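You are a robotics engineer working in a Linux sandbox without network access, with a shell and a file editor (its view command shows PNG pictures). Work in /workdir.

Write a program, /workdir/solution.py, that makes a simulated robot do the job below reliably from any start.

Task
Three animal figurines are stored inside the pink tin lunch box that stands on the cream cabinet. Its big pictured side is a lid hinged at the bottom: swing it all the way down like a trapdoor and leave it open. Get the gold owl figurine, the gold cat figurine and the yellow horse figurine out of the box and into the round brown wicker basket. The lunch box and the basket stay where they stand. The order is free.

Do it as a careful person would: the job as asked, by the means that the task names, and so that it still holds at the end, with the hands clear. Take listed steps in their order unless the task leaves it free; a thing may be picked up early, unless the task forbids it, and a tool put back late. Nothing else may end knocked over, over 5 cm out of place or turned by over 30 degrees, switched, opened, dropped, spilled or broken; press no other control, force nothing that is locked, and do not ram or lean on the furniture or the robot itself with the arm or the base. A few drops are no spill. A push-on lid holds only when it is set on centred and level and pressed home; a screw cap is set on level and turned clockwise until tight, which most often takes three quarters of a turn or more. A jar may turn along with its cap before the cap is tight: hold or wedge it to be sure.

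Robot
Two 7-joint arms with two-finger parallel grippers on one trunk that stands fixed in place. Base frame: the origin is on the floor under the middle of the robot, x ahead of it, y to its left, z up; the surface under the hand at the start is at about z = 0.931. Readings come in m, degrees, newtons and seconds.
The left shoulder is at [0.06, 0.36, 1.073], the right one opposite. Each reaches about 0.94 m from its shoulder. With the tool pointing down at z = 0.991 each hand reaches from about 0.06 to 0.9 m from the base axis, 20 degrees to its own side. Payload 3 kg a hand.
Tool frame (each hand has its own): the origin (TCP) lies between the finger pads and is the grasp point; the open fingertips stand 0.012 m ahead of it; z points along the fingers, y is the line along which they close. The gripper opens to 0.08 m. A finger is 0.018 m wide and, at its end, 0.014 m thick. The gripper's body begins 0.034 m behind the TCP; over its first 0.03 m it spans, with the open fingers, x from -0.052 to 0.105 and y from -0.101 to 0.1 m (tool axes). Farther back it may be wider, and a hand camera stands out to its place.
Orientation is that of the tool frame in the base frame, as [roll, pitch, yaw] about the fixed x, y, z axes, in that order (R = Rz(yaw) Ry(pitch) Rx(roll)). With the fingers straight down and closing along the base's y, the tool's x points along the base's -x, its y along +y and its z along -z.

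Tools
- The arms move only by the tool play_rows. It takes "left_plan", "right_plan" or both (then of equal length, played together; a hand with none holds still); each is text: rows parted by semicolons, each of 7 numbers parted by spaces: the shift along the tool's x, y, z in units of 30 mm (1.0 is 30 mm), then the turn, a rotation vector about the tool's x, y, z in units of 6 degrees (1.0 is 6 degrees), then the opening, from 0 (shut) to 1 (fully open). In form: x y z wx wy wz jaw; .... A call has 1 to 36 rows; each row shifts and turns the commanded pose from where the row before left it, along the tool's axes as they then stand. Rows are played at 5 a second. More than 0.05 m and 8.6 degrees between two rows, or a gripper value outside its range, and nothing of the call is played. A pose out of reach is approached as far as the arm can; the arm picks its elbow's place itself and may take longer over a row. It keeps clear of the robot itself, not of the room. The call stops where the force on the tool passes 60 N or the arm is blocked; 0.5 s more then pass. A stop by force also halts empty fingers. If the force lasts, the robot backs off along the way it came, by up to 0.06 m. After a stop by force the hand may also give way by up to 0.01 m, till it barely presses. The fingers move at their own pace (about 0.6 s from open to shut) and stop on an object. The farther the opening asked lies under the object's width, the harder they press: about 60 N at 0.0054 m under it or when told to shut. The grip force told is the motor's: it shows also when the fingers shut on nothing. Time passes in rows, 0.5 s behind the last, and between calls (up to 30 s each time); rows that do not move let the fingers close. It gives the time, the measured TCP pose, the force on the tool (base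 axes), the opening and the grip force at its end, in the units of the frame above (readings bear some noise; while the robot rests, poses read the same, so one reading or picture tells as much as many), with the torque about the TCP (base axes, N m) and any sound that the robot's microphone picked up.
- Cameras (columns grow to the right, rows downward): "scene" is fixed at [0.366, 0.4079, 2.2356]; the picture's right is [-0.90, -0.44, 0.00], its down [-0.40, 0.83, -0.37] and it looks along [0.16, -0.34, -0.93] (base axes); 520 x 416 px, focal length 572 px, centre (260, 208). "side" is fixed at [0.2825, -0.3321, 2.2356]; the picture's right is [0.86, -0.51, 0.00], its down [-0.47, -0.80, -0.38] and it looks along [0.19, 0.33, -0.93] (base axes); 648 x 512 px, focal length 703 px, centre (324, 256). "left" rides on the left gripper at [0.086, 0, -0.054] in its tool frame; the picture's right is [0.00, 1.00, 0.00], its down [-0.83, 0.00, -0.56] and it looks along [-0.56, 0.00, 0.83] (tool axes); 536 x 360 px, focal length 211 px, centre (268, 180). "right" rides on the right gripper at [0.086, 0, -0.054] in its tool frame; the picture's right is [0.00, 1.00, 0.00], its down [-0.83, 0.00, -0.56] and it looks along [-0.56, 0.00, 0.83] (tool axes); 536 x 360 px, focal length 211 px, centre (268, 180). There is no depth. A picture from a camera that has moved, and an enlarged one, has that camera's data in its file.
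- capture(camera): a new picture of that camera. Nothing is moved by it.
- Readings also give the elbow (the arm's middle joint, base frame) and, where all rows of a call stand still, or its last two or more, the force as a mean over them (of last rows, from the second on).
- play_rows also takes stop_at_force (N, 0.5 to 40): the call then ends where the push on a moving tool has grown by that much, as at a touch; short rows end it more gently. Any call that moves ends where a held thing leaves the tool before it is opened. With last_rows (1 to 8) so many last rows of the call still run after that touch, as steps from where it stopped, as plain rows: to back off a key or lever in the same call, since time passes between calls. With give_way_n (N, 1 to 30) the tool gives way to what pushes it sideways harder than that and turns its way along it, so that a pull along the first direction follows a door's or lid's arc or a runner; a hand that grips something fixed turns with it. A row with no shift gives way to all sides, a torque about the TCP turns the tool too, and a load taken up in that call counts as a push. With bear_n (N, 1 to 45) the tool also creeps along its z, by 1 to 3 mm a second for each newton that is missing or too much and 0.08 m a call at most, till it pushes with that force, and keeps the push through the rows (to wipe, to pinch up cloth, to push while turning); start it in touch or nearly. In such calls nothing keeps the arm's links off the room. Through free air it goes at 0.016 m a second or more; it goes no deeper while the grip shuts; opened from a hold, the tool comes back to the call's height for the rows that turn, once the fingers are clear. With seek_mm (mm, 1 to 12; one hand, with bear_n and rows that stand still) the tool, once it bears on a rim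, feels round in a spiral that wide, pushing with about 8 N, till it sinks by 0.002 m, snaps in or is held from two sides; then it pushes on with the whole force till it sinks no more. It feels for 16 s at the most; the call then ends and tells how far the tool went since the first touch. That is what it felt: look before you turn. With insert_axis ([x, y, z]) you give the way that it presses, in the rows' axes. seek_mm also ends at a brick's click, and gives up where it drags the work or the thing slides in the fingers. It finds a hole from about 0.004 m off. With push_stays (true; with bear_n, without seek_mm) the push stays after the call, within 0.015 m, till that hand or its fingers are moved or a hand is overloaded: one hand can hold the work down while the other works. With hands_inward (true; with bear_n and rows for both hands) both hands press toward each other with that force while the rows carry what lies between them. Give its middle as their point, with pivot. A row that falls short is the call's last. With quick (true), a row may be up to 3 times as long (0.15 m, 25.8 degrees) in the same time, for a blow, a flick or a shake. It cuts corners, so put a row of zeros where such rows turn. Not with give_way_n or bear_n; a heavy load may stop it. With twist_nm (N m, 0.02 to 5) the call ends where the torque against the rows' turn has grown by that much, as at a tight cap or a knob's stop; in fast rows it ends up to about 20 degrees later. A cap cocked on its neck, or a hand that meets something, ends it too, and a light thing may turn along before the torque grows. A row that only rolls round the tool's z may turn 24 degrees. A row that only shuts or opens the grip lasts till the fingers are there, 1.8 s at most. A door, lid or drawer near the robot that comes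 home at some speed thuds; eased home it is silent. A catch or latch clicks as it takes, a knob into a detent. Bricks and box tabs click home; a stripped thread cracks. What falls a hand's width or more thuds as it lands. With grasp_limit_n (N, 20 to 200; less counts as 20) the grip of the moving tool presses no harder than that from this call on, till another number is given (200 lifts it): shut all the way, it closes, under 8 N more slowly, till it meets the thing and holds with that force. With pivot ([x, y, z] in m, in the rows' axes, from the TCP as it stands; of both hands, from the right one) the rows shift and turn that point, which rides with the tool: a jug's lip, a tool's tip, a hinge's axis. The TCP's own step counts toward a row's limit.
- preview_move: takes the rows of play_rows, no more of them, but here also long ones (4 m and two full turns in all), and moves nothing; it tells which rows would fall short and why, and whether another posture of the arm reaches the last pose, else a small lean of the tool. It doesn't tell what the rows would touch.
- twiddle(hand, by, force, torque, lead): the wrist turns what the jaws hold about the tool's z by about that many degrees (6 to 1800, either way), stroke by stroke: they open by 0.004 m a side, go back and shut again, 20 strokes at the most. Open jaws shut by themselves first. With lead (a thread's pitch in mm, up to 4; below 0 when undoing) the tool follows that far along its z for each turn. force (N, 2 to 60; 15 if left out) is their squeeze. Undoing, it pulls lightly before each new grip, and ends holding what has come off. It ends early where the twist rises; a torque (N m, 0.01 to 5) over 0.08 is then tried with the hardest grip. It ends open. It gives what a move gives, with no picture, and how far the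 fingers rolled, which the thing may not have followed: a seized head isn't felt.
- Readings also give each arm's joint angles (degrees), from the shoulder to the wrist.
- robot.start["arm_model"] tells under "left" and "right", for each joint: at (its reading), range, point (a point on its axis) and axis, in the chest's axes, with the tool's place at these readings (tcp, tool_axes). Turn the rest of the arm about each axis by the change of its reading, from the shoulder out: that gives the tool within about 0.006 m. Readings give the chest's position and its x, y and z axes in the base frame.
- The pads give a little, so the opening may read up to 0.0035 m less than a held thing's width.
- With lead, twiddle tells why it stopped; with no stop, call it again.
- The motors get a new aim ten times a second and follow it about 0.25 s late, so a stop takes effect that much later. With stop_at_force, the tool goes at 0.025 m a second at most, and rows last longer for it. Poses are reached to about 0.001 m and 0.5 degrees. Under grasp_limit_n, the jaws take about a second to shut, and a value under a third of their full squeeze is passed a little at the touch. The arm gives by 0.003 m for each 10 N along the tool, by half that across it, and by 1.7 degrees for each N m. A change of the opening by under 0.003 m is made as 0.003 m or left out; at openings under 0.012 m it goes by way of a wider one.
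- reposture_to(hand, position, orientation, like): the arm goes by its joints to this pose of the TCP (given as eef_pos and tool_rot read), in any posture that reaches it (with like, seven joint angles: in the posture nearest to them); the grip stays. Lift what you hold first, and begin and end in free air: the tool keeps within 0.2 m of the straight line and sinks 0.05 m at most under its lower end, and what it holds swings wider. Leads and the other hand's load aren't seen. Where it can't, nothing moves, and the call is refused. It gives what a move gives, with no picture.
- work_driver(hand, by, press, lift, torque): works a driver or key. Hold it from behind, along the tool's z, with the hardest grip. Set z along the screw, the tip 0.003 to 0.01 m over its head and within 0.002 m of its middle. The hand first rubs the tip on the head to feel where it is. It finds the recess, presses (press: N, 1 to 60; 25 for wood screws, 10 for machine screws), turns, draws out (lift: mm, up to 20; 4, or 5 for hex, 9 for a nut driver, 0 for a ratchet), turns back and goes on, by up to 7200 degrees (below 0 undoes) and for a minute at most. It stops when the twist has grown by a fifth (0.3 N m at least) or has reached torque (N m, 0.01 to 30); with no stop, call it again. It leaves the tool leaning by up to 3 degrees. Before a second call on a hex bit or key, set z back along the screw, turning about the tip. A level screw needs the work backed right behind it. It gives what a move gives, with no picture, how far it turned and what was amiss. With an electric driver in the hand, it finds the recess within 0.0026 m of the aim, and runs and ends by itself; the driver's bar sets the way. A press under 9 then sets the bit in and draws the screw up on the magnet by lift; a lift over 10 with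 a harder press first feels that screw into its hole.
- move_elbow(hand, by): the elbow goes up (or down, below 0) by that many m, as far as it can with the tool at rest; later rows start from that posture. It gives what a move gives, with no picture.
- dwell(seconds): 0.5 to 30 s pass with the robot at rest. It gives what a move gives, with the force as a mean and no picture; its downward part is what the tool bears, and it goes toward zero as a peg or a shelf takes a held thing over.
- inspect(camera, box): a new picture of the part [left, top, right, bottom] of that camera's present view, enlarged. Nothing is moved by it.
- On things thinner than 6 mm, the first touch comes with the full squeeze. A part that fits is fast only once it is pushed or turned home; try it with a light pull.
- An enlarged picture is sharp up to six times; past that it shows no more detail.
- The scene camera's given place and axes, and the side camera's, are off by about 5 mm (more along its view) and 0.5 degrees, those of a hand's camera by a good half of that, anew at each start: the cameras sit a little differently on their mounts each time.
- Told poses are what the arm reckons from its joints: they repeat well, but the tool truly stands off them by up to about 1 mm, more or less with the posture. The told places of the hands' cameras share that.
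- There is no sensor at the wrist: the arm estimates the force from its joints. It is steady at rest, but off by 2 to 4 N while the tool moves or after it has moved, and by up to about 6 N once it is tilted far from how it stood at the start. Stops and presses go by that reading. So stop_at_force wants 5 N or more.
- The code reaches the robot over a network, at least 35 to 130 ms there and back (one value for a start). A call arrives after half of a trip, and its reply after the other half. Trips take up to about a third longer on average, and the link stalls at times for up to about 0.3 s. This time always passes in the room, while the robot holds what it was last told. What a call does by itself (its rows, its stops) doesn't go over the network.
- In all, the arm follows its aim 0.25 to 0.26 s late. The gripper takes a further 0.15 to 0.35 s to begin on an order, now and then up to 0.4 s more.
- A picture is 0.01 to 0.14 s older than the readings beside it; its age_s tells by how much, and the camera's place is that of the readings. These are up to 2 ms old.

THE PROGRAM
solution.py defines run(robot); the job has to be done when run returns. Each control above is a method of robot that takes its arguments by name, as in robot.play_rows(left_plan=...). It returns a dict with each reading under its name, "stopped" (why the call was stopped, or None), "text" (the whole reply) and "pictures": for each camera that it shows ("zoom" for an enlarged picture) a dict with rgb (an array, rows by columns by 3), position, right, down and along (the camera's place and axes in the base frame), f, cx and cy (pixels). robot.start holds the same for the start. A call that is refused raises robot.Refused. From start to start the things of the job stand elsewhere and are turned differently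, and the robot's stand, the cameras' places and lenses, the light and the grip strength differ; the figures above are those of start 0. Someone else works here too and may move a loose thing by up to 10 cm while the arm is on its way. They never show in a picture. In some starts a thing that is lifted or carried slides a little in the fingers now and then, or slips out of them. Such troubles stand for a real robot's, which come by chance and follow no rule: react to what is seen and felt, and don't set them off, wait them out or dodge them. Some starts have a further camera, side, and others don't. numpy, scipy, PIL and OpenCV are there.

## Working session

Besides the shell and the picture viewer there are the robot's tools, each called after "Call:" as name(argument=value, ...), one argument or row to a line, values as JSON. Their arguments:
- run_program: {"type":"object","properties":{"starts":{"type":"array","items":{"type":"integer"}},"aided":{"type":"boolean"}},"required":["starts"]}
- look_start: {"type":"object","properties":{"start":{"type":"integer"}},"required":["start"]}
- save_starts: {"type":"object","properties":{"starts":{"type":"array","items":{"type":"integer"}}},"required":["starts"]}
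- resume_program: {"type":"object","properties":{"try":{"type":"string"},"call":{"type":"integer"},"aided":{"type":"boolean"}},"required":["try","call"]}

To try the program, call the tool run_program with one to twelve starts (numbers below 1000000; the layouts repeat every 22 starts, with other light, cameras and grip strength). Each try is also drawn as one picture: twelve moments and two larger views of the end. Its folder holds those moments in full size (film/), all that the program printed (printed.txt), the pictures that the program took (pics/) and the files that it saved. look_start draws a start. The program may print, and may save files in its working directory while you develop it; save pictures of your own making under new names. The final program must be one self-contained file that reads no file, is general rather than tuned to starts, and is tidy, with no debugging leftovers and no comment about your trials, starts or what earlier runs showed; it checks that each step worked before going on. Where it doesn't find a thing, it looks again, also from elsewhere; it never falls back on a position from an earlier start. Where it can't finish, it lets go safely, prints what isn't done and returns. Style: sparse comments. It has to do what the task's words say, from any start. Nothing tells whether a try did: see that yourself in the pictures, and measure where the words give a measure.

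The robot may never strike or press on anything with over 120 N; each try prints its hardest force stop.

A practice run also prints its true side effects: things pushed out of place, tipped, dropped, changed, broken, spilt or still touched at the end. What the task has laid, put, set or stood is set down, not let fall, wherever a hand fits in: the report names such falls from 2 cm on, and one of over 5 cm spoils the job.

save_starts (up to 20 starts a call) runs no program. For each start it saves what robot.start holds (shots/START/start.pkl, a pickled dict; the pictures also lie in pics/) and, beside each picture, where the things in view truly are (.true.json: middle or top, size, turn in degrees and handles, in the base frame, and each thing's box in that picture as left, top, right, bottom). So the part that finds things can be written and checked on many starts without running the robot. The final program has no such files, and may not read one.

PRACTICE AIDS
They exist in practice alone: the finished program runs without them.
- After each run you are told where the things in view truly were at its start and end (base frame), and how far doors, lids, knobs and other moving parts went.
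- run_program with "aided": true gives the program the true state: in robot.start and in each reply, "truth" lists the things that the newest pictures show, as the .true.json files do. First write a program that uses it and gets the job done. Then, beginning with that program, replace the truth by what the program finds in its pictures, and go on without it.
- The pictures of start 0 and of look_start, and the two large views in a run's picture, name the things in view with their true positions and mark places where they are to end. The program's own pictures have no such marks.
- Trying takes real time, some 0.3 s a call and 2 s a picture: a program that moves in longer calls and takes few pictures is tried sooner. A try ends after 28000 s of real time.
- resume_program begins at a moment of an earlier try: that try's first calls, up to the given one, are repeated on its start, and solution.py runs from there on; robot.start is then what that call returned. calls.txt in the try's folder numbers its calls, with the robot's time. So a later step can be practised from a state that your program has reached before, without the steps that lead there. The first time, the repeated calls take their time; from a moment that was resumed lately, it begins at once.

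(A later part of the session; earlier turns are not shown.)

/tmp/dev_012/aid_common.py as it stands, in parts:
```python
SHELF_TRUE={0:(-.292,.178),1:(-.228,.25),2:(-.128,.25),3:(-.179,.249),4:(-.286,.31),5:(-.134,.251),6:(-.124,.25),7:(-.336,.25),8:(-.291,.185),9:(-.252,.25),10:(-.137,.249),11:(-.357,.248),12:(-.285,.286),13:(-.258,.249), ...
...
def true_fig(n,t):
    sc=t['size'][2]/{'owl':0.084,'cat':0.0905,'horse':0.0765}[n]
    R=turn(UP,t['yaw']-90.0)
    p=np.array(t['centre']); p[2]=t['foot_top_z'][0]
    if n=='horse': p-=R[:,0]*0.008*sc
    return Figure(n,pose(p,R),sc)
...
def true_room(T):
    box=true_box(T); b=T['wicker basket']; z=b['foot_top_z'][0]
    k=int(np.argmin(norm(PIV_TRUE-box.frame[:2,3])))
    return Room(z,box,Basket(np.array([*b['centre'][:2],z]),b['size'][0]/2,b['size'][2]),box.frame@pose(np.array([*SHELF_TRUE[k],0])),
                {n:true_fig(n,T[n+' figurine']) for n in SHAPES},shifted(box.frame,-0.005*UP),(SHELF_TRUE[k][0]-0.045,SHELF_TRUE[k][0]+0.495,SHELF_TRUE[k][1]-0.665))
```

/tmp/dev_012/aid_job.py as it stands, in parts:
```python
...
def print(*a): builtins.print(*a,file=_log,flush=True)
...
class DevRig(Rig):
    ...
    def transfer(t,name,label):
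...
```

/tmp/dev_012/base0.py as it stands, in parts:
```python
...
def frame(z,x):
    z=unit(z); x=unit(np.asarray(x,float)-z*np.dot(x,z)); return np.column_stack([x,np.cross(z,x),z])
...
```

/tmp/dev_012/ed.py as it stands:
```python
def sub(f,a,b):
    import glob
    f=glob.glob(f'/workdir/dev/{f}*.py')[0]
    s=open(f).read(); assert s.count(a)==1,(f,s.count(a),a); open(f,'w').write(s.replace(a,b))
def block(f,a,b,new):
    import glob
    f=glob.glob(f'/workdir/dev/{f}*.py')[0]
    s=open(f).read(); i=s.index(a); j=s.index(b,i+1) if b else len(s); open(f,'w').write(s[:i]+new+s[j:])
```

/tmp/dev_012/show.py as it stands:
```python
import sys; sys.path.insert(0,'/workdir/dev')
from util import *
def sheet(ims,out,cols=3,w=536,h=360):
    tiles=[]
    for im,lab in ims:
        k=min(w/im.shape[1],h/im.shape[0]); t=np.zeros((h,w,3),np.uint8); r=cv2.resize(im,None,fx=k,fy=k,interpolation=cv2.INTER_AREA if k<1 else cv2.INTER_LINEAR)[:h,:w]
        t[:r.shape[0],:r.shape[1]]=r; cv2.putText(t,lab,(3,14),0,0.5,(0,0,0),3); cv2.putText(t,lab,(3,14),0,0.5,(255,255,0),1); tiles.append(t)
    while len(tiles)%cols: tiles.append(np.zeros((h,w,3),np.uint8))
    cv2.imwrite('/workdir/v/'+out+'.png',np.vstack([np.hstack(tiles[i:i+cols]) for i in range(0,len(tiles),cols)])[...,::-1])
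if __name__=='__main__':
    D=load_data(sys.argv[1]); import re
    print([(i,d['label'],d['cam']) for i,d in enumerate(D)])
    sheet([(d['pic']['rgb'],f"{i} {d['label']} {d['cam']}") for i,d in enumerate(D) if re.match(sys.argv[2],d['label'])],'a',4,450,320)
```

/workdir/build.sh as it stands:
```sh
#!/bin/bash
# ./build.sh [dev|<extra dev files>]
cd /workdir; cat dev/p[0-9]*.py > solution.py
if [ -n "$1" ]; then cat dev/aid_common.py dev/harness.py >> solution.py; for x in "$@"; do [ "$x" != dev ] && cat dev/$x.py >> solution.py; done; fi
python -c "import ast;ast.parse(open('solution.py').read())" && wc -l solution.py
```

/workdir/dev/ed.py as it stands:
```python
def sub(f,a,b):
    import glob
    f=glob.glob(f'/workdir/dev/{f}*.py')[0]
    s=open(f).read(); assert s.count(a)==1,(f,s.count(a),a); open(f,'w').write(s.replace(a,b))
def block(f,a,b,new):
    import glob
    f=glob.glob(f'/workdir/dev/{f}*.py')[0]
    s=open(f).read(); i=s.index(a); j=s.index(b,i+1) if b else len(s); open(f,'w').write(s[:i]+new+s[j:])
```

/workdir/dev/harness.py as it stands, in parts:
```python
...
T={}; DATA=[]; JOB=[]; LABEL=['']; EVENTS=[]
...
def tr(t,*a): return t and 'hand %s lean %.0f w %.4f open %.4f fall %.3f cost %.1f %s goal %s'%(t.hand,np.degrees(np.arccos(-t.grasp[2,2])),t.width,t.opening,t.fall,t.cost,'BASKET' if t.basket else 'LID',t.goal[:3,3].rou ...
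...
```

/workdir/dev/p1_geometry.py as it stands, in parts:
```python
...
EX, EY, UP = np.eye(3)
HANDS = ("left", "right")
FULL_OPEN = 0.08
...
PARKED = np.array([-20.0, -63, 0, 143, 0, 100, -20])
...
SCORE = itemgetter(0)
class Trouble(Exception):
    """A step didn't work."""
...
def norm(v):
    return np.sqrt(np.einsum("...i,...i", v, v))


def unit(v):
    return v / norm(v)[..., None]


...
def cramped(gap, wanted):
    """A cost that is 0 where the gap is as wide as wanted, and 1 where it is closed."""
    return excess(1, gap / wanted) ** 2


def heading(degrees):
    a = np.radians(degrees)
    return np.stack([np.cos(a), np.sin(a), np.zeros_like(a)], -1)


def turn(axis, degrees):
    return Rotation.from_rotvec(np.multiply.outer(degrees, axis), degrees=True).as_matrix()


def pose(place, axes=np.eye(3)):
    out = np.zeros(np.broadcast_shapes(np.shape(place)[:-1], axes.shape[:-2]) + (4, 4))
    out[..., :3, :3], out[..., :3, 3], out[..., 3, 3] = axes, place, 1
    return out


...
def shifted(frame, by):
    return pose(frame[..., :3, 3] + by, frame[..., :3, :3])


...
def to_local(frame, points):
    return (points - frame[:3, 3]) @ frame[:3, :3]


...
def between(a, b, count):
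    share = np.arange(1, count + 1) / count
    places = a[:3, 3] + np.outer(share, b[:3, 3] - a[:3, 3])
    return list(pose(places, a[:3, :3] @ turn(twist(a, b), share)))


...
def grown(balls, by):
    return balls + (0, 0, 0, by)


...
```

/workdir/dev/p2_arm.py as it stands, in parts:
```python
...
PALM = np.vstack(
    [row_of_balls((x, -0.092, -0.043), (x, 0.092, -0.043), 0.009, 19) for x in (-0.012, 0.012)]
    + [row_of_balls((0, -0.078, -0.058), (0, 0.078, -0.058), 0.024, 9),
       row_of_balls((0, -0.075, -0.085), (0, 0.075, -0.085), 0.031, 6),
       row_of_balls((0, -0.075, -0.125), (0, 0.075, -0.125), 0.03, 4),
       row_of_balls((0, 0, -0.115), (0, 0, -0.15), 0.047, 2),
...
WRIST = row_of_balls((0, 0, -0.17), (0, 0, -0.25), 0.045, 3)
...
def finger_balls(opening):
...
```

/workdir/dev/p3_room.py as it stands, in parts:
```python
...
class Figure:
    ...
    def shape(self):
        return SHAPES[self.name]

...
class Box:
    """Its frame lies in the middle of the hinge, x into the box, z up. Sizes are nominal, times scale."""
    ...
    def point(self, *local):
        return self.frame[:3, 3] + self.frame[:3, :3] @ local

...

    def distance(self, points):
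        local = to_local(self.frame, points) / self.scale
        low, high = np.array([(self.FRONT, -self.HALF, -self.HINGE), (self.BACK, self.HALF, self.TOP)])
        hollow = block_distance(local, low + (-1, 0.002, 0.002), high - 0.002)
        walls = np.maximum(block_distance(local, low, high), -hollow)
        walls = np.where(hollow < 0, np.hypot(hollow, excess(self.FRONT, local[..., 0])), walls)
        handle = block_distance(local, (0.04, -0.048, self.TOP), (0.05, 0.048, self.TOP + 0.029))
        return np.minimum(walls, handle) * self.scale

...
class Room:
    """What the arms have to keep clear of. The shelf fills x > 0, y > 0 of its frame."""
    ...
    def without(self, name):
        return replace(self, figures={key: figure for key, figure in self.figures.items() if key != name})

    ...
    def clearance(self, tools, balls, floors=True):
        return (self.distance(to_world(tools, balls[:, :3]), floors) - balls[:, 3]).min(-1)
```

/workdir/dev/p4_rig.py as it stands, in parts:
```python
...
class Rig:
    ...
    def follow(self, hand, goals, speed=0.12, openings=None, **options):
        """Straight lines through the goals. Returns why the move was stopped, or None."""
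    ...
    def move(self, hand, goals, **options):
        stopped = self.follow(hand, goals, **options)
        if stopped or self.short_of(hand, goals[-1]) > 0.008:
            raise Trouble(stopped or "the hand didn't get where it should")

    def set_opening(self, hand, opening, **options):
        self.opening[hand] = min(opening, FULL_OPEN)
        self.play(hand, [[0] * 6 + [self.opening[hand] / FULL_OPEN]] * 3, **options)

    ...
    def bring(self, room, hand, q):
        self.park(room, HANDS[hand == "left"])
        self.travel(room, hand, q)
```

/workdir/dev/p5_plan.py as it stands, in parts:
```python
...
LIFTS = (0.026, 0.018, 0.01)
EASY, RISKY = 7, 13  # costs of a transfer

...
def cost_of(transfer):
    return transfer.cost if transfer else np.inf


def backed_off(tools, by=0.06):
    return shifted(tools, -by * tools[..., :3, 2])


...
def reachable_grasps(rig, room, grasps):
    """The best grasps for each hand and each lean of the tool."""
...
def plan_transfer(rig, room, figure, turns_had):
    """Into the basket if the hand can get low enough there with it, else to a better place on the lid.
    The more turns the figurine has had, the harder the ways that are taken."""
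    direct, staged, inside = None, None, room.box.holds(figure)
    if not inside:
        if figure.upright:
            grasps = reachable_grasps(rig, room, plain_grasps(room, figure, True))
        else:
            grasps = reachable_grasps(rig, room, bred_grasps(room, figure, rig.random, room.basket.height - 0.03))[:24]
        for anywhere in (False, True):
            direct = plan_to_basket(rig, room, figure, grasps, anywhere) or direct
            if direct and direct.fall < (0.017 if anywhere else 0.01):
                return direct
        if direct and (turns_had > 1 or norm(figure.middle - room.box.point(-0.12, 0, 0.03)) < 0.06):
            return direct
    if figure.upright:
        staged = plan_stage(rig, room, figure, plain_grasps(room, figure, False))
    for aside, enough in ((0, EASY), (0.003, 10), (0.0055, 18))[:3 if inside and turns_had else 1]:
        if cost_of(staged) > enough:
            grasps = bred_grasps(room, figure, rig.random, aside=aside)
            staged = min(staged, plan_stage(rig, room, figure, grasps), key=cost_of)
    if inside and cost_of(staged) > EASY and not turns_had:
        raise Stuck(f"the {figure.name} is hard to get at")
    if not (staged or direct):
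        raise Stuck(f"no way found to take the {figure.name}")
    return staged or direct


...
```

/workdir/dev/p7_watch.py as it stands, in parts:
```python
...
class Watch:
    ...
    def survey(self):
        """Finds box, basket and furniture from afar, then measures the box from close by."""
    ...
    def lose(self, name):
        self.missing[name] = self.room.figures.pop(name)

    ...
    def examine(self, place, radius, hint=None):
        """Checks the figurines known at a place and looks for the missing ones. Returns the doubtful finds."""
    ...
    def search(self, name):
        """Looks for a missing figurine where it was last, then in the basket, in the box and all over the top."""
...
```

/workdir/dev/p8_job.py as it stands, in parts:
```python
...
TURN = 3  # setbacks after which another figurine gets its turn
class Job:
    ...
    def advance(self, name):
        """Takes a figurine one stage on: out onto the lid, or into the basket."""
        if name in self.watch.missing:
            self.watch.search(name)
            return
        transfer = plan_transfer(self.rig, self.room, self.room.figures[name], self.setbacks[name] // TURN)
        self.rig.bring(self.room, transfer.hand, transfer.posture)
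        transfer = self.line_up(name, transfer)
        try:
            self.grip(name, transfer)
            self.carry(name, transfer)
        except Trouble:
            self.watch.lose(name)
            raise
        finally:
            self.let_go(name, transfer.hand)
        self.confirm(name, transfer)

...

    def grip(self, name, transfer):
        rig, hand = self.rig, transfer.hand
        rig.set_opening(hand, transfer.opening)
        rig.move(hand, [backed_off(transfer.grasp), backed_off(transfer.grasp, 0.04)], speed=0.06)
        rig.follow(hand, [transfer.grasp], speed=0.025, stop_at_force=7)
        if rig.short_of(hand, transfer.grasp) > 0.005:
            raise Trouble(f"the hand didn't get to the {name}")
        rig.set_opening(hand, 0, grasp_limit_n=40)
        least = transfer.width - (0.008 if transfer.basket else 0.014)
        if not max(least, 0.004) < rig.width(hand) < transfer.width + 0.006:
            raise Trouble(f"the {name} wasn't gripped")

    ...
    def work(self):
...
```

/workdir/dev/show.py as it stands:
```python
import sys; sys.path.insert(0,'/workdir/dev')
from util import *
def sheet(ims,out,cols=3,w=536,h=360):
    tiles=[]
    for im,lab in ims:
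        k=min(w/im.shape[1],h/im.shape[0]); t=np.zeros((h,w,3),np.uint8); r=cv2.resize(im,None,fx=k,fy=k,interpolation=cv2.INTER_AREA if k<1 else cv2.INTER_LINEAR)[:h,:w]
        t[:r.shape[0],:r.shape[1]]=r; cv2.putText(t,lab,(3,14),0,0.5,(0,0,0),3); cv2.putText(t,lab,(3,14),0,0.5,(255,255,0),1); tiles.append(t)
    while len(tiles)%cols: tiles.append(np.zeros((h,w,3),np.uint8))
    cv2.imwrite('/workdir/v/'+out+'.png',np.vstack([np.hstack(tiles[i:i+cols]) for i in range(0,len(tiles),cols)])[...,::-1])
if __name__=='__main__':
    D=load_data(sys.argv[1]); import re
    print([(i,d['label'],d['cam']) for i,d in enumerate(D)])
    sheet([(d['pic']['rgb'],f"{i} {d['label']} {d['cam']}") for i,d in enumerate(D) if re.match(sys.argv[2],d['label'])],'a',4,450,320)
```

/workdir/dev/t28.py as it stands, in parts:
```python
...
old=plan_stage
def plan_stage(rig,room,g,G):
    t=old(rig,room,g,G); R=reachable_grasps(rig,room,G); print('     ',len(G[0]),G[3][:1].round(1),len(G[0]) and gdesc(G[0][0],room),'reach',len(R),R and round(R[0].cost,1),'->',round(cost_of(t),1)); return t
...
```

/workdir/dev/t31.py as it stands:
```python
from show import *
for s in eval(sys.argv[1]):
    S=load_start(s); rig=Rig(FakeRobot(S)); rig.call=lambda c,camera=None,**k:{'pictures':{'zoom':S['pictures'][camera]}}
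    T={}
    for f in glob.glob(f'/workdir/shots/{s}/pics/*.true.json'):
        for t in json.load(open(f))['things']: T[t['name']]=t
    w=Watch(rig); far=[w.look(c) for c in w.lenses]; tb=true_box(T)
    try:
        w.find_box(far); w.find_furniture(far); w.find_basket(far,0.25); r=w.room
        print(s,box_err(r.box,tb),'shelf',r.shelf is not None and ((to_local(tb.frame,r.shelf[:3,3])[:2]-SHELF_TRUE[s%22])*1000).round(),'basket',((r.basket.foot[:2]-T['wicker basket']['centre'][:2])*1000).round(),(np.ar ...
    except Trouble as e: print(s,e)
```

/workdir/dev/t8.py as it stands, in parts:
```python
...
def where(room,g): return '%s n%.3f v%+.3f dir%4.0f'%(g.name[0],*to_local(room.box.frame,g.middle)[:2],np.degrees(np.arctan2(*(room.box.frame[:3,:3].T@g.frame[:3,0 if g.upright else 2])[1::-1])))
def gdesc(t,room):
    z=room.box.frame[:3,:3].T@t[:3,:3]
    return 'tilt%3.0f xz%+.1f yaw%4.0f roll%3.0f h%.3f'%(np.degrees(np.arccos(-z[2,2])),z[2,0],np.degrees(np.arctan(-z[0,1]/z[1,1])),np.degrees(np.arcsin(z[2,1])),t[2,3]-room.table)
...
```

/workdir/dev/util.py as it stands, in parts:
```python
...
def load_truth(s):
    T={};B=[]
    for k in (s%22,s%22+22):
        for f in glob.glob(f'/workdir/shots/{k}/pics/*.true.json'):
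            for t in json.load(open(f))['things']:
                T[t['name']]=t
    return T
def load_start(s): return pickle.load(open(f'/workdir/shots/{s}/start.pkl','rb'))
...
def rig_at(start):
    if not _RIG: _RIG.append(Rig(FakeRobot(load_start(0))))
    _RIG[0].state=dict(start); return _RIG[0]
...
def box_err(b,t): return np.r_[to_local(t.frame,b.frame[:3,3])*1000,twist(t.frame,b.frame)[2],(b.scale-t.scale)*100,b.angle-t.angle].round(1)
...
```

```bash
cd /workdir/dev && export OMP_NUM_THREADS=1; for d in ../runs/*/; do [ -f $d/pics/000_scene.png ] && [ ! -f $d/pics/000_side.png ] && echo noside $d; done; sed -i "s/    S=load_start(s); rig=/    S=load_start(s); len(sys.argv)>2 and S['pictures'].pop('side'); rig=/" t31.py; python - <<'E'
s=open('t31.py').read()
s=s.replace("        print(s,box_err","        if np.abs(box_err(r.box,tb)).max()>9 or r.shelf is None or np.abs(to_local(tb.frame,r.shelf[:3,3])[:2]-SHELF_TRUE[s%22]).max()>0.02 or norm(r.basket.foot[:2]-T['wicker basket']['centre'][:2])>0.012 or np.abs(np.array(r.edges)-np.array(SHELF_TRUE[s%22])[[0,0,1]]-(-0.045,0.495,-0.665)).max()>0.04: print(s,box_err")
open('t31.py','w').write(s)
E
(timeout 570 python t31.py "list(range(500,520))+list(range(10))" x > /tmp/c.txt 2>&1 & timeout 570 python t31.py "range(10,40)" x > /tmp/d.txt 2>&1; wait); cat /tmp/c.txt /tmp/d.txt
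```

```text
noside ../runs/018_start91/
10 [ 1.9 -1.4 -0.3  0.8  0.1  0.5] shelf [-7. -3.] basket [ 31. -12.] [-0.05  0.5  -0.66]
11 [ 9.7 -5.3 -8.9 -0.1  2.5 -0.5] shelf [0. 1.] basket [  7. -11.] [-0.05  0.5  -0.68]
30 [ 6.  -0.5 -9.5 -0.8  1.4 -0.7] shelf [3. 3.] basket [ 3. -3.] [-0.05  0.5  -0.66]
33 [  8.9  12.9 -11.6  -0.    2.7  -0.3] shelf [ 9. 19.] basket [6. 3.] [-0.05  0.5  -0.67]
```

```bash
cd /workdir/dev && export OMP_NUM_THREADS=1; grep -n "^def " -A3 p1_geometry.py | sed -n 1,75p | grep -v '^--' | cut -d- -f2- | head -70; cat > /tmp/e.py <<'E'
import sys; sys.path.insert(0,'/workdir/dev')
from ed import *
sub('p5','''def plan_stage(rig''','''def plan_nudge(rig, room, figure):
    """One finger slips along the side wall up to the figurine and strokes it toward the middle of the box."""
    box, opening = room.box, 0.06
    side, fingers = np.sign(to_local(box.frame, figure.middle)[1]), finger_balls(opening)
    hand, stroke = np.vstack([PALM, fingers, grown(WRIST, 0.012)]), -0.018 * side * box.frame[:3, 1]
    yaws, leans, flips, heights = np.transpose(list(product(range(0, 41, 5), range(45, 91, 5), (0, 180),
                                                            (0.02, 0.028, 0.036, 0.06))))
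    axes = turn(UP, side * yaws) @ turn(EY, 180 - leans) @ turn(UP, flips)
    asides = box.HALF * box.scale - 0.005 - (side * axes[:, 1] @ fingers[:, :3].T + fingers[:, 3]).max(1)
    tools = box.frame @ pose(np.outer(side * asides, EY) + np.outer(heights, UP), axes)
    for _ in range(70):
        free = (room.clearance(tools, hand) > 0) & (room.without(figure.name).clearance(tools, hand) > 0.002)
        tools = shifted(tools, np.outer(0.001 * free, box.frame[:3, 0]))
    sweeps = shifted(tools[:, None], np.linspace(0, stroke, 4))
    bites = -Room(0, figures={figure.name: figure}).clearance(sweeps, fingers).min(1)
    costs = 100 * heights - 1000 * bites
    clear = room.without(figure.name).clearance(sweeps, hand).min(1) > 0
    keep = [i for i in np.argsort(costs) if clear[i] and bites[i] > 0.001]
    nudges = reachable_grasps(rig, room, (tools[keep], np.zeros(len(keep)), np.full(len(keep), opening), costs[keep]))
    return replace(nudges[0], way=[], goal=shifted(nudges[0].grasp, stroke)) if nudges else None


def plan_stage(rig''')
E
python /tmp/e.py; cat > t32.py <<'E'
from t8 import *
k=int(sys.argv[2]); name=sys.argv[1]; sg=-1 if name=='cat' else 1
rig=rig_at(load_start(0))
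for h in HANDS: rig.state[h+'_joint angles']=PARKED
room=true_room(load_truth(k)); room.box.angle=88.2; f=room.figures[name]; r=f.shape.foot_radius*f.scale
nmax=(Box.BACK-0.002)*room.box.scale-r; vmax=(Box.HALF-0.002)*room.box.scale-r
for dn in (0.024,0.012,0.002):
    for dv in (0.012,0.006,0.002):
        g=f.shifted((room.box.point(nmax-dn,sg*(vmax-dv),0)-f.middle)*(1,1,0)); room.figures={name:g}; t0=time.time()
        T=plan_nudge(rig,room,g)
        print(name,dn,dv,'%.1fs'%(time.time()-t0),T and (T.hand,round(T.cost,1),gdesc(T.grasp,room),'gap %.4f bite %.4f'%(Room(0,figures={name:g}).clearance(T.grasp,finger_balls(0.06)),-Room(0,figures={name:g}).clearance(np.array(between(T.grasp,T.goal,4)),finger_balls(0.06)).min())),flush=True)
E
(timeout 570 python t32.py cat 4 > /tmp/a.txt 2>&1 & timeout 570 python t32.py owl 4 > /tmp/b.txt 2>&1; wait); cat /tmp/a.txt /tmp/b.txt
```

```text
39:def norm(v):
    return np.sqrt(np.einsum("...i,...i", v, v))


43:def unit(v):
    return v / norm(v)[..., None]


47:def excess(a, b):
    return np.maximum(a - b, 0)


51:def cramped(gap, wanted):
    """A cost that is 0 where the gap is as wide as wanted, and 1 where it is closed."""
    return excess(1, gap / wanted) ** 2

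56:def heading(degrees):
    a = np.radians(degrees)
    return np.stack([np.cos(a), np.sin(a), np.zeros_like(a)], -1)

61:def turn(axis, degrees):
    return Rotation.from_rotvec(np.multiply.outer(degrees, axis), degrees=True).as_matrix()


65:def pose(place, axes=np.eye(3)):
    out = np.zeros(np.broadcast_shapes(np.shape(place)[:-1], axes.shape[:-2]) + (4, 4))
    out[..., :3, :3], out[..., :3, 3], out[..., 3, 3] = axes, place, 1
    return out
71:def aim(place, z, x):
    z = unit(z)
    x = unit(x - z * (x @ z))
    return pose(place, np.column_stack([x, np.cross(z, x), z]))
77:def shifted(frame, by):
    return pose(frame[..., :3, 3] + by, frame[..., :3, :3])


81:def to_world(frame, points):
    return points @ np.swapaxes(frame[..., :3, :3], -1, -2) + frame[..., None, :3, 3]


85:def to_local(frame, points):
    return (points - frame[:3, 3]) @ frame[:3, :3]


89:def twist(a, b):
    """Rotation vector in degrees that leads from frame a to frame b, in a's axes."""
    return Rotation.from_matrix(a[:3, :3].T @ b[:3, :3]).as_rotvec(degrees=True)

94:def between(a, b, count):
    share = np.arange(1, count + 1) / count
    places = a[:3, 3] + np.outer(share, b[:3, 3] - a[:3, 3])
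    return list(pose(places, a[:3, :3] @ turn(twist(a, b), share)))
100:def row_of_balls(a, b, radius, count):
    return np.column_stack([np.linspace(a, b, count), np.full(count, radius)])


104:def placed(frame, balls):
    return np.column_stack([to_world(frame, balls[:, :3]), balls[:, 3]])


108:def grown(balls, by):
    return balls + (0, 0, 0, by)


112:def block_distance(points, low, high):
    over = np.maximum(np.asarray(low) - points, points - np.asarray(high))
    deepest = np.maximum(np.maximum(over[..., 0], over[..., 1]), over[..., 2])
    return np.where(deepest > 0, norm(np.maximum(over, 0)), deepest)
cat 0.024 0.012 4.8s ('left', np.float64(-12.2), 'tilt 65 xz+0.9 yaw -20 roll  0 h0.041', 'gap -0.0003 bite 0.0170')
cat 0.024 0.006 4.8s ('right', np.float64(-4.7), 'tilt 50 xz+0.8 yaw -25 roll  0 h0.025', 'gap -0.0001 bite 0.0074')
cat 0.024 0.002 4.7s ('right', np.float64(-0.4), 'tilt 50 xz+0.8 yaw -40 roll  0 h0.025', 'gap -0.0003 bite 0.0037')
cat 0.012 0.012 4.7s ('left', np.float64(-9.4), 'tilt 65 xz+0.9 yaw -25 roll  0 h0.041', 'gap 0.0012 bite 0.0140')
cat 0.012 0.006 4.6s ('right', np.float64(-4.5), 'tilt 50 xz+0.8 yaw -25 roll  0 h0.025', 'gap -0.0001 bite 0.0074')
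cat 0.012 0.002 4.5s ('right', np.float64(0.1), 'tilt 50 xz+0.8 yaw -25 roll  0 h0.025', 'gap -0.0006 bite 0.0029')
cat 0.002 0.012 4.2s ('right', np.float64(-0.5), 'tilt 55 xz+0.8 yaw -30 roll  0 h0.033', 'gap 0.0068 bite 0.0050')
cat 0.002 0.006 4.2s ('left', np.float64(-0.8), 'tilt 65 xz+0.9 yaw -25 roll  0 h0.041', 'gap 0.0003 bite 0.0055')
cat 0.002 0.002 4.2s ('right', np.float64(1.0), 'tilt 55 xz+0.8 yaw -30 roll  0 h0.033', 'gap -0.0004 bite 0.0030')
owl 0.024 0.012 4.3s ('left', np.float64(-9.4), 'tilt 55 xz+0.8 yaw  30 roll  0 h0.033', 'gap -0.0004 bite 0.0131')
owl 0.024 0.006 4.2s ('left', np.float64(-2.4), 'tilt 50 xz+0.8 yaw  25 roll  0 h0.025', 'gap -0.0005 bite 0.0053')
owl 0.024 0.002 4.1s ('left', np.float64(0.1), 'tilt 45 xz+0.7 yaw  25 roll  0 h0.025', 'gap -0.0007 bite 0.0029')
owl 0.012 0.012 4.1s ('left', np.float64(-7.7), 'tilt 60 xz+0.9 yaw  30 roll  0 h0.041', 'gap -0.0001 bite 0.0124')
owl 0.012 0.006 3.9s ('left', np.float64(-1.7), 'tilt 50 xz+0.8 yaw  30 roll  0 h0.025', 'gap -0.0003 bite 0.0053')
owl 0.012 0.002 3.9s ('left', np.float64(0.6), 'tilt 50 xz+0.8 yaw  25 roll  0 h0.025', 'gap -0.0003 bite 0.0025')
owl 0.002 0.012 3.7s ('left', np.float64(0.7), 'tilt 65 xz+0.9 yaw  25 roll  0 h0.041', 'gap 0.0042 bite 0.0044')
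owl 0.002 0.006 3.7s ('left', np.float64(0.7), 'tilt 65 xz+0.9 yaw  25 roll  0 h0.041', 'gap 0.0002 bite 0.0045')
owl 0.002 0.002 3.7s ('left', np.float64(2.2), 'tilt 60 xz+0.9 yaw  30 roll  0 h0.041', 'gap -0.0002 bite 0.0026')
```

```bash
cd /workdir/dev && export OMP_NUM_THREADS=1; cat > /tmp/e.py <<'E'
import sys; sys.path.insert(0,'/workdir/dev')
from ed import *
block('p5','def plan_nudge(','def plan_stage(','''def plan_nudge(rig, room, figure):
    """One finger slips along the side wall up to the figurine and strokes it toward the middle of the box."""
    box, others, alone = room.box, room.without(figure.name), Room(0, figures={figure.name: figure})
    side, fingers = np.sign(to_local(box.frame, figure.middle)[1]), finger_balls(0.055)
    hand = np.vstack([grown(PALM, 0.002), fingers, grown(WRIST, 0.012)])
    options = product(range(0, 41, 5), range(45, 76, 5), (0, 180), (0.02, 0.028, 0.036))
    yaws, leans, flips, heights = np.transpose(list(options))
    axes = turn(UP, side * yaws) @ turn(EY, 180 - leans) @ turn(UP, flips)
    asides = box.HALF * box.scale - 0.0035 - (side * axes[:, 1] @ fingers[:, :3].T + fingers[:, 3]).max(1)
    tools = box.frame @ pose(np.outer(side * asides, EY) + np.outer(heights, UP), axes)
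    for _ in range(70):
        free = (alone.clearance(tools, fingers) > 0) & (others.clearance(tools, hand) > 0.001)
        tools = shifted(tools, np.outer(0.001 * free, box.frame[:3, 0]))
    strokes = STROKE * heading(side * (yaws - 90)) @ box.frame[:3, :3].T
    sweeps = shifted(tools, np.linspace(0, strokes, 4))
    bites, gaps = -alone.clearance(sweeps, fingers).min(0), others.clearance(sweeps, hand).min(0)
    costs = 100 * heights - 1000 * bites + 0.1 * yaws
    keep = [i for i in np.argsort(costs) if gaps[i] > -0.001 and bites[i] > 0.002]
    for nudge in reachable_grasps(rig, room, (tools[keep], np.zeros(len(keep)), np.full(len(keep), 0.055), costs[keep])):
        across = nudge.grasp[:3, 1] * np.sign(nudge.grasp[:3, 1] @ box.frame[:3, 1])
        goal = shifted(nudge.grasp, -side * STROKE * across)
        return replace(nudge, way=[goal], goal=goal)
    return None


''')
sub('p5','EASY, RISKY = 7, 13  # costs of a transfer','EASY, RISKY, POOR = 7, 13, 18  # costs of a transfer\nSTROKE = 0.016')
sub('p5','''    for aside, enough in ((0, EASY), (0.003, 10), (0.0055, 18))''','''    for aside, enough in ((0, EASY), (0.003, RISKY), (0.0055, POOR))''')
sub('p5','''    if not (staged or direct):
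''','''    if inside and cost_of(staged) > POOR and turns_had % 2 and figure.upright and room.box.beside_wall(figure):
        staged = plan_nudge(rig, room, figure) or staged
    if not (staged or direct):
''')
sub('p3','''    def distance(self, points):
        local = to_local(self.frame, points) / self.scale
''','''    def beside_wall(self, figure):
        return self.HALF * self.scale - abs(to_local(self.frame, figure.middle)[1]) < 0.038

    def distance(self, points):
        local = to_local(self.frame, points) / self.scale
''')
sub('p8','''            self.grip(name, transfer)
            self.carry''','''            self.reach(name, transfer)
            if not transfer.width:
                self.rig.follow(transfer.hand, transfer.way, speed=0.012, stop_at_force=7)
                raise Trouble(f"the {name} stood too near the wall")
            self.grip(name, transfer)
            self.carry''')
sub('p8','''    def grip(self, name, transfer):
''','''    def reach(self, name, transfer):
''')
sub('p8','''            raise Trouble(f"the hand didn't get to the {name}")
''','''            raise Trouble(f"the hand didn't get to the {name}")

    def grip(self, name, transfer):
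        rig, hand = self.rig, transfer.hand
''')
E
python /tmp/e.py; cat > x_bold.py <<'E'

PUSH=[]
def push(job,name,dn,dv):
    rig,room=job.rig,job.room
    for it in range(2):
        job.watch.search(name); f=true_fig(name,T[name+' figurine']); box=room.box; r=f.shape.foot_radius*f.scale
        p=to_local(box.frame,f.frame[:3,3]); sg=np.sign(p[1]); p[2]=0.017
        q=np.array([(Box.BACK-0.002)*box.scale-r-dn,sg*((Box.HALF-0.002)*box.scale-r-dv),p[2]]); d=unit(q-p)
        if norm(q-p)<0.003 or d[0]<-0.3 or d[1]*sg<-0.1: return
        if it: d[0]=max(d[0],0.3); d=unit(d)
        B=finger_balls(0.002); H=np.vstack([PALM,B,grown(WRIST,0.012)]); O=[]
        for yaw,lean,flip in product(range(0,51,5),range(40,61,5),(0,180)):
            R=turn(UP,sg*yaw)@turn(EY,180-lean)@turn(UP,flip); P=B[:,:3]@R.T
            back=next(b for b in np.arange(0.05,0,-0.0005) if (norm((P-b*d)[:,:2])-B[:,3]).min()<r-0.0005)
            t=box.frame@pose(q-back*d,R); g=room.without(name).clearance(t,H)
            O.append((0.1*abs(yaw-sg*np.degrees(np.arctan2(d[1],d[0])))+10*cramped(g,0.003),t))
        O=sorted(O,key=SCORE)[:20]; n=len(O)
        t=reachable_grasps(rig,room,(np.array([o[1] for o in O]),np.zeros(n),np.zeros(n),np.array([o[0] for o in O])))[0]; h=t.hand
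        s=shifted(t.grasp,-(norm(q-p)+0.006)*box.frame[:3,:3]@d)
        rig.bring(room,h,t.posture); rig.set_opening(h,0.002); rig.move(h,[backed_off(s,0.08),s],speed=0.06); rig.follow(h,[t.grasp],speed=0.012)
        rig.move(h,[s,backed_off(s,0.1)],speed=0.06); rig.set_opening(h,FULL_OPEN)
        builtins.print('pushed',(q*1000).round(),where(job,name,h)); job.watch.lose(name)
def experiment(job):
    job.watch.offsets[:]=0
    job.setbacks['cat']=job.setbacks['owl']=TURN
    if PUSH: job.survey()
    for a in PUSH: push(job,*a)
    builtins.print('calls',job.rig.ncalls)
    old=Job.let_go
    def let_go(s,name,hand):
        old(s,name,hand); builtins.print('   after',where(s,name,hand))
    Job.let_go=let_go
    oldg=Job.reach
    def reach(s,name,t):
        builtins.print('plan',tr(t)[:-30],(to_local(s.room.box.frame,t.grasp[:3,3])*1000).round())
        try: oldg(s,name,t)
        finally: t.basket or builtins.print('   reached',where(s,name,t.hand))
    Job.reach=reach
    job.work()
def _adv(s,name,_old=Job.advance,n=[0]):
    n[0]+=1
    if n[0]>25: s.setbacks[name]=99; return
    return _old(s,name)
Job.advance=_adv
E
echo "PUSH=[('cat',0.014,0.001),('owl',0.016,0.002)]" > x_push.py; cd ..; ./build.sh x_resume x_bold x_push; grep -n "^advance\|^confirm" -B6 runs/031_start131/log.txt | grep "advance\|#" | cut -c1-60 | head; grep -n "^let_go" -B1 runs/031_start131/log.txt | cut -c1-50
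```

```text
2324 solution.py
119:advance horse 6.8s 
171:advance horse 7.3s 
213:advance cat 4.5s 
262:advance cat 5.9s 
312:advance owl 8.4s 
384:advance owl 12.1s 
105-     #65 play l 110.7 [0.5764, 0.0287, 1.0932]
106:let_go horse 0.0s 
--
157-     #96 play r 161.4 [0.5737, -0.2229, 1.0858
158:let_go horse 0.0s 
--
203-     #122 play r 198.4 [0.5934, 0.028, 1.0969]
204:let_go cat 0.0s 
--
249-     #148 play r 237.6 [0.5403, -0.2562, 1.095
250:let_go cat 0.0s 
--
298-     #178 play l 285.2 [0.5969, 0.0277, 1.092]
299:let_go owl 0.0s 
--
354-     #211 play r 337.5 [0.5499, -0.1855, 1.089
355:let_go owl 0.0s 
```

Call:
resume_program(
  try="031_start131",
  call=96,
  aided=true,
)

```text
start 131: the program crashed; ended at 265 s after 64 calls; force stops 0; side effects: lunch box was pushed out of place; lunch box is still touched; picture: runs/036_start131/film.png
truly, at the start (base frame, m): lunch box lid middle [0.712, 0.062, 1.01], turned to 7.0 degrees (shut 0.0, open 90.0); owl figurine middle [0.75, 0.125, 0.969], turned -95.0 degrees; wicker basket middle [0.561, -0.225, 0.971], turned -168.0 degrees; horse figurine middle [0.753, 0.059, 0.965], turned -95.0 degrees; cat figurine middle [0.742, -0.005, 0.972], turned -95.0 degrees; paperback book middle [0.55, 0.468, 1.054], turned -5.0 degrees; paperback book middle [0.557, 0.49, 1.054], turned -5.0 degrees; paperback book middle [0.557, 0.514, 1.054], turned -5.0 degrees; lunch box middle [0.766, 0.058, 1.022], turned -95.0 degrees; paperback book middle [0.554, 0.537, 1.054], turned -5.0 degrees; paperback book middle [0.559, 0.562, 1.054], turned -5.0 degrees
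truly, at the end (base frame, m): lunch box lid middle [0.555, 0.067, 0.973], turned to 90.0 degrees (shut 0.0, open 90.0); owl figurine middle [0.714, 0.102, 0.973], turned -101.0 degrees; wicker basket middle [0.561, -0.225, 0.971], turned -168.0 degrees; horse figurine middle [0.59, -0.224, 0.967], turned -93.0 degrees; cat figurine middle [0.684, -0.034, 0.978], turned -122.0 degrees; lunch box middle [0.699, 0.038, 1.03], turned -101.0 degrees
truly, parts that move: lunch box lid turns from 0 (shut) to 90 (open) degrees: 7 at the start, 7 to 90 on the way, 90 at the end
pushed [ 45. -76.  17.] box [0.721 0.063] cat at [ 45. -72.  44.] yaw -101.0 tilt 0
pushed [ 45. -76.  17.] box [0.633 0.051] cat at [ 67. -73.  27.] yaw -122.0 tilt 16
events: [] cpu 26
Traceback (most recent call last):
  File "solution.py", line 2271, in run
    try: experiment(job)
         ~~~~~~~~~~^^^^^
  File "solution.py", line 2306, in experiment
    for a in PUSH: push(job,*a)
                   ~~~~^^^^^^^^
  File "solution.py", line 2285, in push
    job.watch.search(name); f=true_fig(name,T[name+' figurine']); box=room.box; r=f.shape.foot_radius*f.scale
    ~~~~~~~~~~~~~~~~^^^^^^
  File "solution.py", line 1907, in search
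    room, last, doubtful = self.room, self.missing[name], []
                                      ~~~~~~~~~~~~^^^^^^
KeyError: 'owl'
```

```bash
cd /workdir && wc -l solution.py dev/p[0-9]*.py | tail -10 && grep -n "#[45][0-9] \|#6[0-9] " runs/036_start131/log.txt | cut -c1-170; ls runs | tail -5
```

```text
  2324 solution.py
   158 dev/p1_geometry.py
   136 dev/p2_arm.py
   317 dev/p3_room.py
   209 dev/p4_rig.py
   450 dev/p5_plan.py
   416 dev/p6_sight.py
   242 dev/p7_watch.py
   227 dev/p8_job.py
  4479 total
59:     #40 repo r 225.0 [0.6073, 0.0631, 1.0693] F [0.8, 0.0, -1.2] w 0.08 q [ 40  17   2 104 -44  46 -34] dq 0 gap 0.081 
60:     #41 repo r 226.4 [0.6097, 0.0453, 1.0648] F [1.3, -1.3, 1.1] w 0.08 q [ 33  13   4 112 -19  29 -21] dq 0 gap 0.081 
61:     #42 repo r 227.8 [0.6391, -0.0115, 1.0852] F [1.1, 0.0, 1.1] w 0.08 q [ 26   9   6 121   6  12  -9] dq 1 gap 0.081 
75:     #48 repo r 237.7 [0.531, -0.3044, 1.2064] F [1.4, -0.3, 0.8] w 0.08 q [  3 -27   3 132   3  56 -14] dq 0 gap 0.081 
76:     #49 repo r 239.6 [0.2553, -0.4303, 1.2308] F [0.7, 0.4, 2.2] w 0.08 q [-19 -63   0 143   0 100 -19] dq 1 gap 0.081 
77:     #50 repo l 242.3 [0.3264, 0.3762, 1.3517] F [1.4, 0.5, -1.0] w 0.0797 q [ -6 -57   7 128 -10  90 -44] dq 0 gap 0.081 
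78:     #51 repo l 243.7 [0.3471, 0.2556, 1.4847] F [-0.1, 0.0, 0.9] w 0.0797 q [  7 -51  15 114 -19  80 -69] dq 0 gap 0.081 
79:     #52 repo l 245.4 [0.485, 0.0683, 1.4282] F [2.1, 1.2, 0.1] w 0.0797 q [ 21 -27  21 116 -60  54 -60] dq 0 gap 0.081 
80:     #53 repo l 247.4 [0.3879, -0.2041, 1.2102] F [0.8, -1.3, 0.4] w 0.0797 q [  34   -3   27  118 -101   28  -51] dq 1 gap 0.081 
81:     #54 repo l 249.8 [0.6686, 0.0363, 1.0153] F [0.7, 0.0, 1.3] w 0.0797 q [  26   18   -2  111 -109   12  -62] dq 0 gap 0.081 
82:     #55 play l 255.2 [0.669, 0.0373, 1.0146] F [0.5, -1.0, 0.9] w 0.0025 q [  26   18   -2  111 -108   12  -64]  gap 0.081 
83:     #56 play l 257.8 [0.7459, 0.033, 0.9462] F [-1.9, 0.5, 6.3] w 0.0025 q [  23   36   -2   94 -110   10  -61]  gap 0.053 
84:     #57 play l 259.4 [0.7509, 0.0239, 0.9458] F [-2.7, 3.0, 8.7] w 0.0022 q [  23   37   -2   92 -108    9  -64]  gap 0.050 
85:     #58 play l 262.0 [0.667, 0.0446, 0.995] F [1.0, -1.4, -7.0] w 0.0025 q [  25   20   -1  112 -116   13  -55]  gap 0.081 
86:     #59 play l 264.5 [0.6665, 0.0447, 0.9955] F [0.1, -0.7, 0.9] w 0.08 q [  25   19   -1  112 -117   13  -54]  gap 0.081 
031_start135
032_start0
033_start131
034_start131
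036_start131
```

View /workdir/runs/036_start131/film.png

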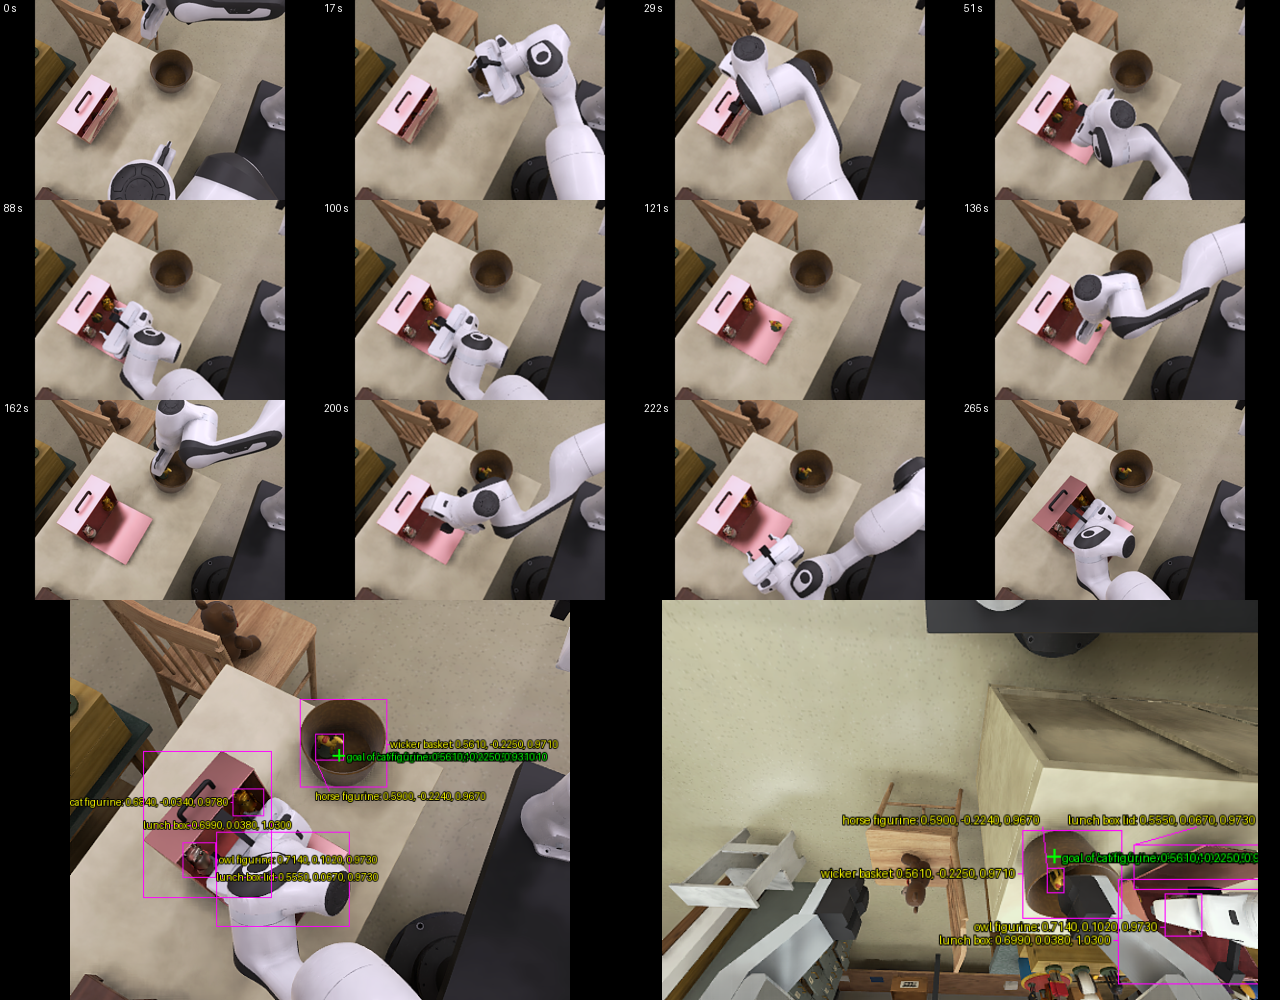

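```bash
cd /workdir/dev && export OMP_NUM_THREADS=1; cat > /tmp/e.py <<'E'
import sys; sys.path.insert(0,'/workdir/dev')
from ed import *
block('p5','    strokes = STROKE *','def plan_stage(','''    sweeps = shifted(tools, np.linspace(0, stroke(tools), 4))
    ways = np.vstack([sweeps, *(backed_off(sweeps[::3], by) for by in (0.015, 0.03, 0.045, 0.06, 0.08))])
    bites = -alone.clearance(sweeps, fingers).min(0)
    costs = 100 * heights - 1000 * bites + 0.1 * yaws + 4 * cramped(others.clearance(ways, PALM).min(0), 0.008)
    keep = np.flatnonzero((others.clearance(ways, hand).min(0) > -0.001) & (bites > 0.002))
    nudges = reachable_grasps(rig, room, (tools[keep], np.zeros(len(keep)), np.full(len(keep), opening), costs[keep]))
    if not nudges:
        return None
    goal = shifted(nudges[0].grasp, stroke(nudges[0].grasp))
    return replace(nudges[0], way=[goal], goal=goal)


''')
sub('p5','''    box, others, alone = room.box''','''    def stroke(tools):
        across = tools[..., :3, 1]
        return -0.016 * side * across * np.sign(across @ box.frame[:3, 1:2])

    box, others, alone = room.box''')
sub('p5','''    side, fingers = np.sign(to_local(box.frame, figure.middle)[1]), finger_balls(0.055)
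''','''    side, opening = np.sign(to_local(box.frame, figure.middle)[1]), 0.055
    fingers = finger_balls(opening)
''')
sub('p5','\nSTROKE = 0.016','')
sub('x_bold','job.watch.search(name); f=true_fig','job.watch.examine(room.box.point(0.02,0,0),0.11); f=true_fig')
sub('x_bold','g=room.without(name).clearance(t,H)','s=shifted(t,-(norm(q-p)+0.006)*box.frame[:3,:3]@d); g=room.without(name).clearance(np.array([t]+[backed_off(s,b) for b in np.arange(0,0.101,0.01)]),H).min()')
sub('x_bold','O=sorted(O,key=SCORE)[:20]; n=len(O)','O=[o for o in sorted(O,key=SCORE)[:20] if o[0]<8]; n=len(O)\n        if not n: return')
sub('x_bold','p[2]=0.017','p[2]=0.02')
sub('x_bold','; job.watch.lose(name)','; name in room.figures and job.watch.lose(name)')
sub('x_bold','range(0,51,5),range(40,61,5)','range(0,51,5),range(40,66,5)')
E
python /tmp/e.py; sed -i 's/finger_balls(0.06)/finger_balls(0.055)/g' t32.py; (timeout 570 python t32.py cat 21 > /tmp/a.txt 2>&1 & timeout 570 python t32.py owl 21 > /tmp/b.txt 2>&1; wait); cat /tmp/a.txt /tmp/b.txt | sed 's/np.float64//'; cd ..; ./build.sh x_resume x_bold x_push
```

```text
cat 0.024 0.012 1.2s ('left', (2.4), 'tilt 65 xz+0.9 yaw   0 roll  0 h0.041', 'gap -0.0007 bite 0.0029')
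cat 0.024 0.006 1.2s None
cat 0.024 0.002 1.2s None
cat 0.012 0.012 1.2s None
cat 0.012 0.006 1.2s None
cat 0.012 0.002 1.2s None
cat 0.002 0.012 1.2s None
cat 0.002 0.006 1.2s None
cat 0.002 0.002 1.2s None
owl 0.024 0.012 1.1s None
owl 0.024 0.006 1.1s None
owl 0.024 0.002 1.1s None
owl 0.012 0.012 1.1s None
owl 0.012 0.006 1.1s None
owl 0.012 0.002 1.1s None
owl 0.002 0.012 1.1s None
owl 0.002 0.006 1.1s None
owl 0.002 0.002 1.1s None
2329 solution.py
```

Call:
resume_program(
  try="031_start131",
  call=96,
  aided=true,
)

```text
start 131: the program ran to its end; ended at 934 s after 466 calls; force stops 0; side effects: lunch box was pushed out of place; picture: runs/037_start131/film.png
truly, at the start (base frame, m): lunch box lid middle [0.712, 0.062, 1.01], turned to 7.0 degrees (shut 0.0, open 90.0); owl figurine middle [0.75, 0.125, 0.969], turned -95.0 degrees; wicker basket middle [0.561, -0.225, 0.971], turned -168.0 degrees; horse figurine middle [0.753, 0.059, 0.965], turned -95.0 degrees; cat figurine middle [0.742, -0.005, 0.972], turned -95.0 degrees; paperback book middle [0.55, 0.468, 1.054], turned -5.0 degrees; paperback book middle [0.557, 0.49, 1.054], turned -5.0 degrees; paperback book middle [0.557, 0.514, 1.054], turned -5.0 degrees; lunch box middle [0.766, 0.058, 1.022], turned -95.0 degrees; paperback book middle [0.554, 0.537, 1.054], turned -5.0 degrees; paperback book middle [0.559, 0.562, 1.054], turned -5.0 degrees
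truly, at the end (base frame, m): lunch box lid middle [0.593, -0.053, 0.93], turned to 88.2 degrees (shut 0.0, open 90.0); owl figurine middle [0.56, -0.236, 0.947], turned 178.0 degrees; wicker basket middle [0.558, -0.237, 0.971], turned -167.0 degrees; horse figurine middle [0.594, -0.26, 0.967], turned -20.0 degrees; cat figurine middle [0.52, -0.25, 0.974], turned -179.0 degrees
truly, parts that move: lunch box lid turns from 0 (shut) to 90 (open) degrees: 7 at the start, 7 to 90 on the way, 88.2 at the end
pushed [ 45. -76.  20.] box [0.723 0.062] cat at [ 45. -72.  44.] yaw -102.0 tilt 0
pushed [46. 78. 20.] box [0.723 0.062] owl at [45. 76. 41.] yaw -97.0 tilt 0
calls 85
plan hand left lean 53 w 0.0335 open 0.0415 fall 0.000 cost 19. [ 34. -64.  59.]
   reached box [0.723 0.062] cat at [ 45. -72.  44.] yaw -102.0 tilt 0
   after box [0.723 0.062] cat at [ 31. -67.  44.] yaw -110.0 tilt 0
plan hand left lean 55 w 0.0305 open 0.0365 fall 0.000 cost 5. [ 25. -65.  65.]
   reached box [0.723 0.061] cat at [ 31. -66.  44.] yaw -110.0 tilt 0
   after box [0.708 0.058] cat at [ -5. -61.  56.] yaw -103.0 tilt 7
plan hand right lean 84 w 0.0356 open 0.0436 fall 0.000 cost 30.6 L [ 47. -65.  70.]
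   reached box [ 0.675 -0.06 ] cat at [ 51. -64.  44.] yaw -175.0 tilt 0
   after box [ 0.675 -0.06 ] cat at [ 34. -51.  44.] yaw -168.0 tilt 0
plan hand left lean 52 w 0.0335 open 0.0415 fall 0.000 cost 3.5 L [ 26. -49.  62.]
   reached box [ 0.675 -0.06 ] cat at [ 35. -52.  44.] yaw -170.0 tilt 0
   after box [ 0.675 -0.06 ] cat at [-115.  -45.   51.] yaw -173.0 tilt 2
plan hand right lean 0 w 0.0302 open 0.0502 fall 0.000 cost 0.3 BASK [-119.  -40.   73.]
   after box [ 0.675 -0.06 ] cat at [-135. -201.   46.] yaw -174.0 tilt 0
plan hand left lean 89 w 0.0371 open 0.0451 fall 0.000 cost 11.4 L [48. 40. 64.]
   reached box [ 0.675 -0.06 ] owl at [52. 40. 41.] yaw -78.0 tilt 0
   after box [ 0.675 -0.06 ] owl at [-130.   -9.   48.] yaw -114.0 tilt 2
plan hand right lean 10 w 0.0346 open 0.0546 fall 0.000 cost 0.8 BASK [-133.   -7.   71.]
   after box [ 0.675 -0.06 ] owl at [-134.  -17.   48.] yaw -119.0 tilt 2
plan hand right lean 10 w 0.0345 open 0.0545 fall 0.000 cost 0.8 BASK [-137.  -16.   71.]
   after box [ 0.675 -0.061] owl at [-248.   62.   14.] yaw 119.0 tilt 93
plan hand left lean 53 w 0.0386 open 0.0490 fall 0.003 cost 4.6 BASK [-269.   50.   15.]
   after box [ 0.675 -0.061] owl at [ -99. -185.   19.] yaw 178.0 tilt 93
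events: ['#142 carry cat: the cat slid in the fingers', "#158 examine (array([ 0.561, -0.227,  0.922]), 0.09): the lunch box isn't as expected", 'refused', '#353 carry owl: stopped in row 5 (right hand): the held thing left the tool; the comma', '#389 carry owl: stopped in row 1 (right hand): the held thing left the tool; the comma'] cpu 264
```

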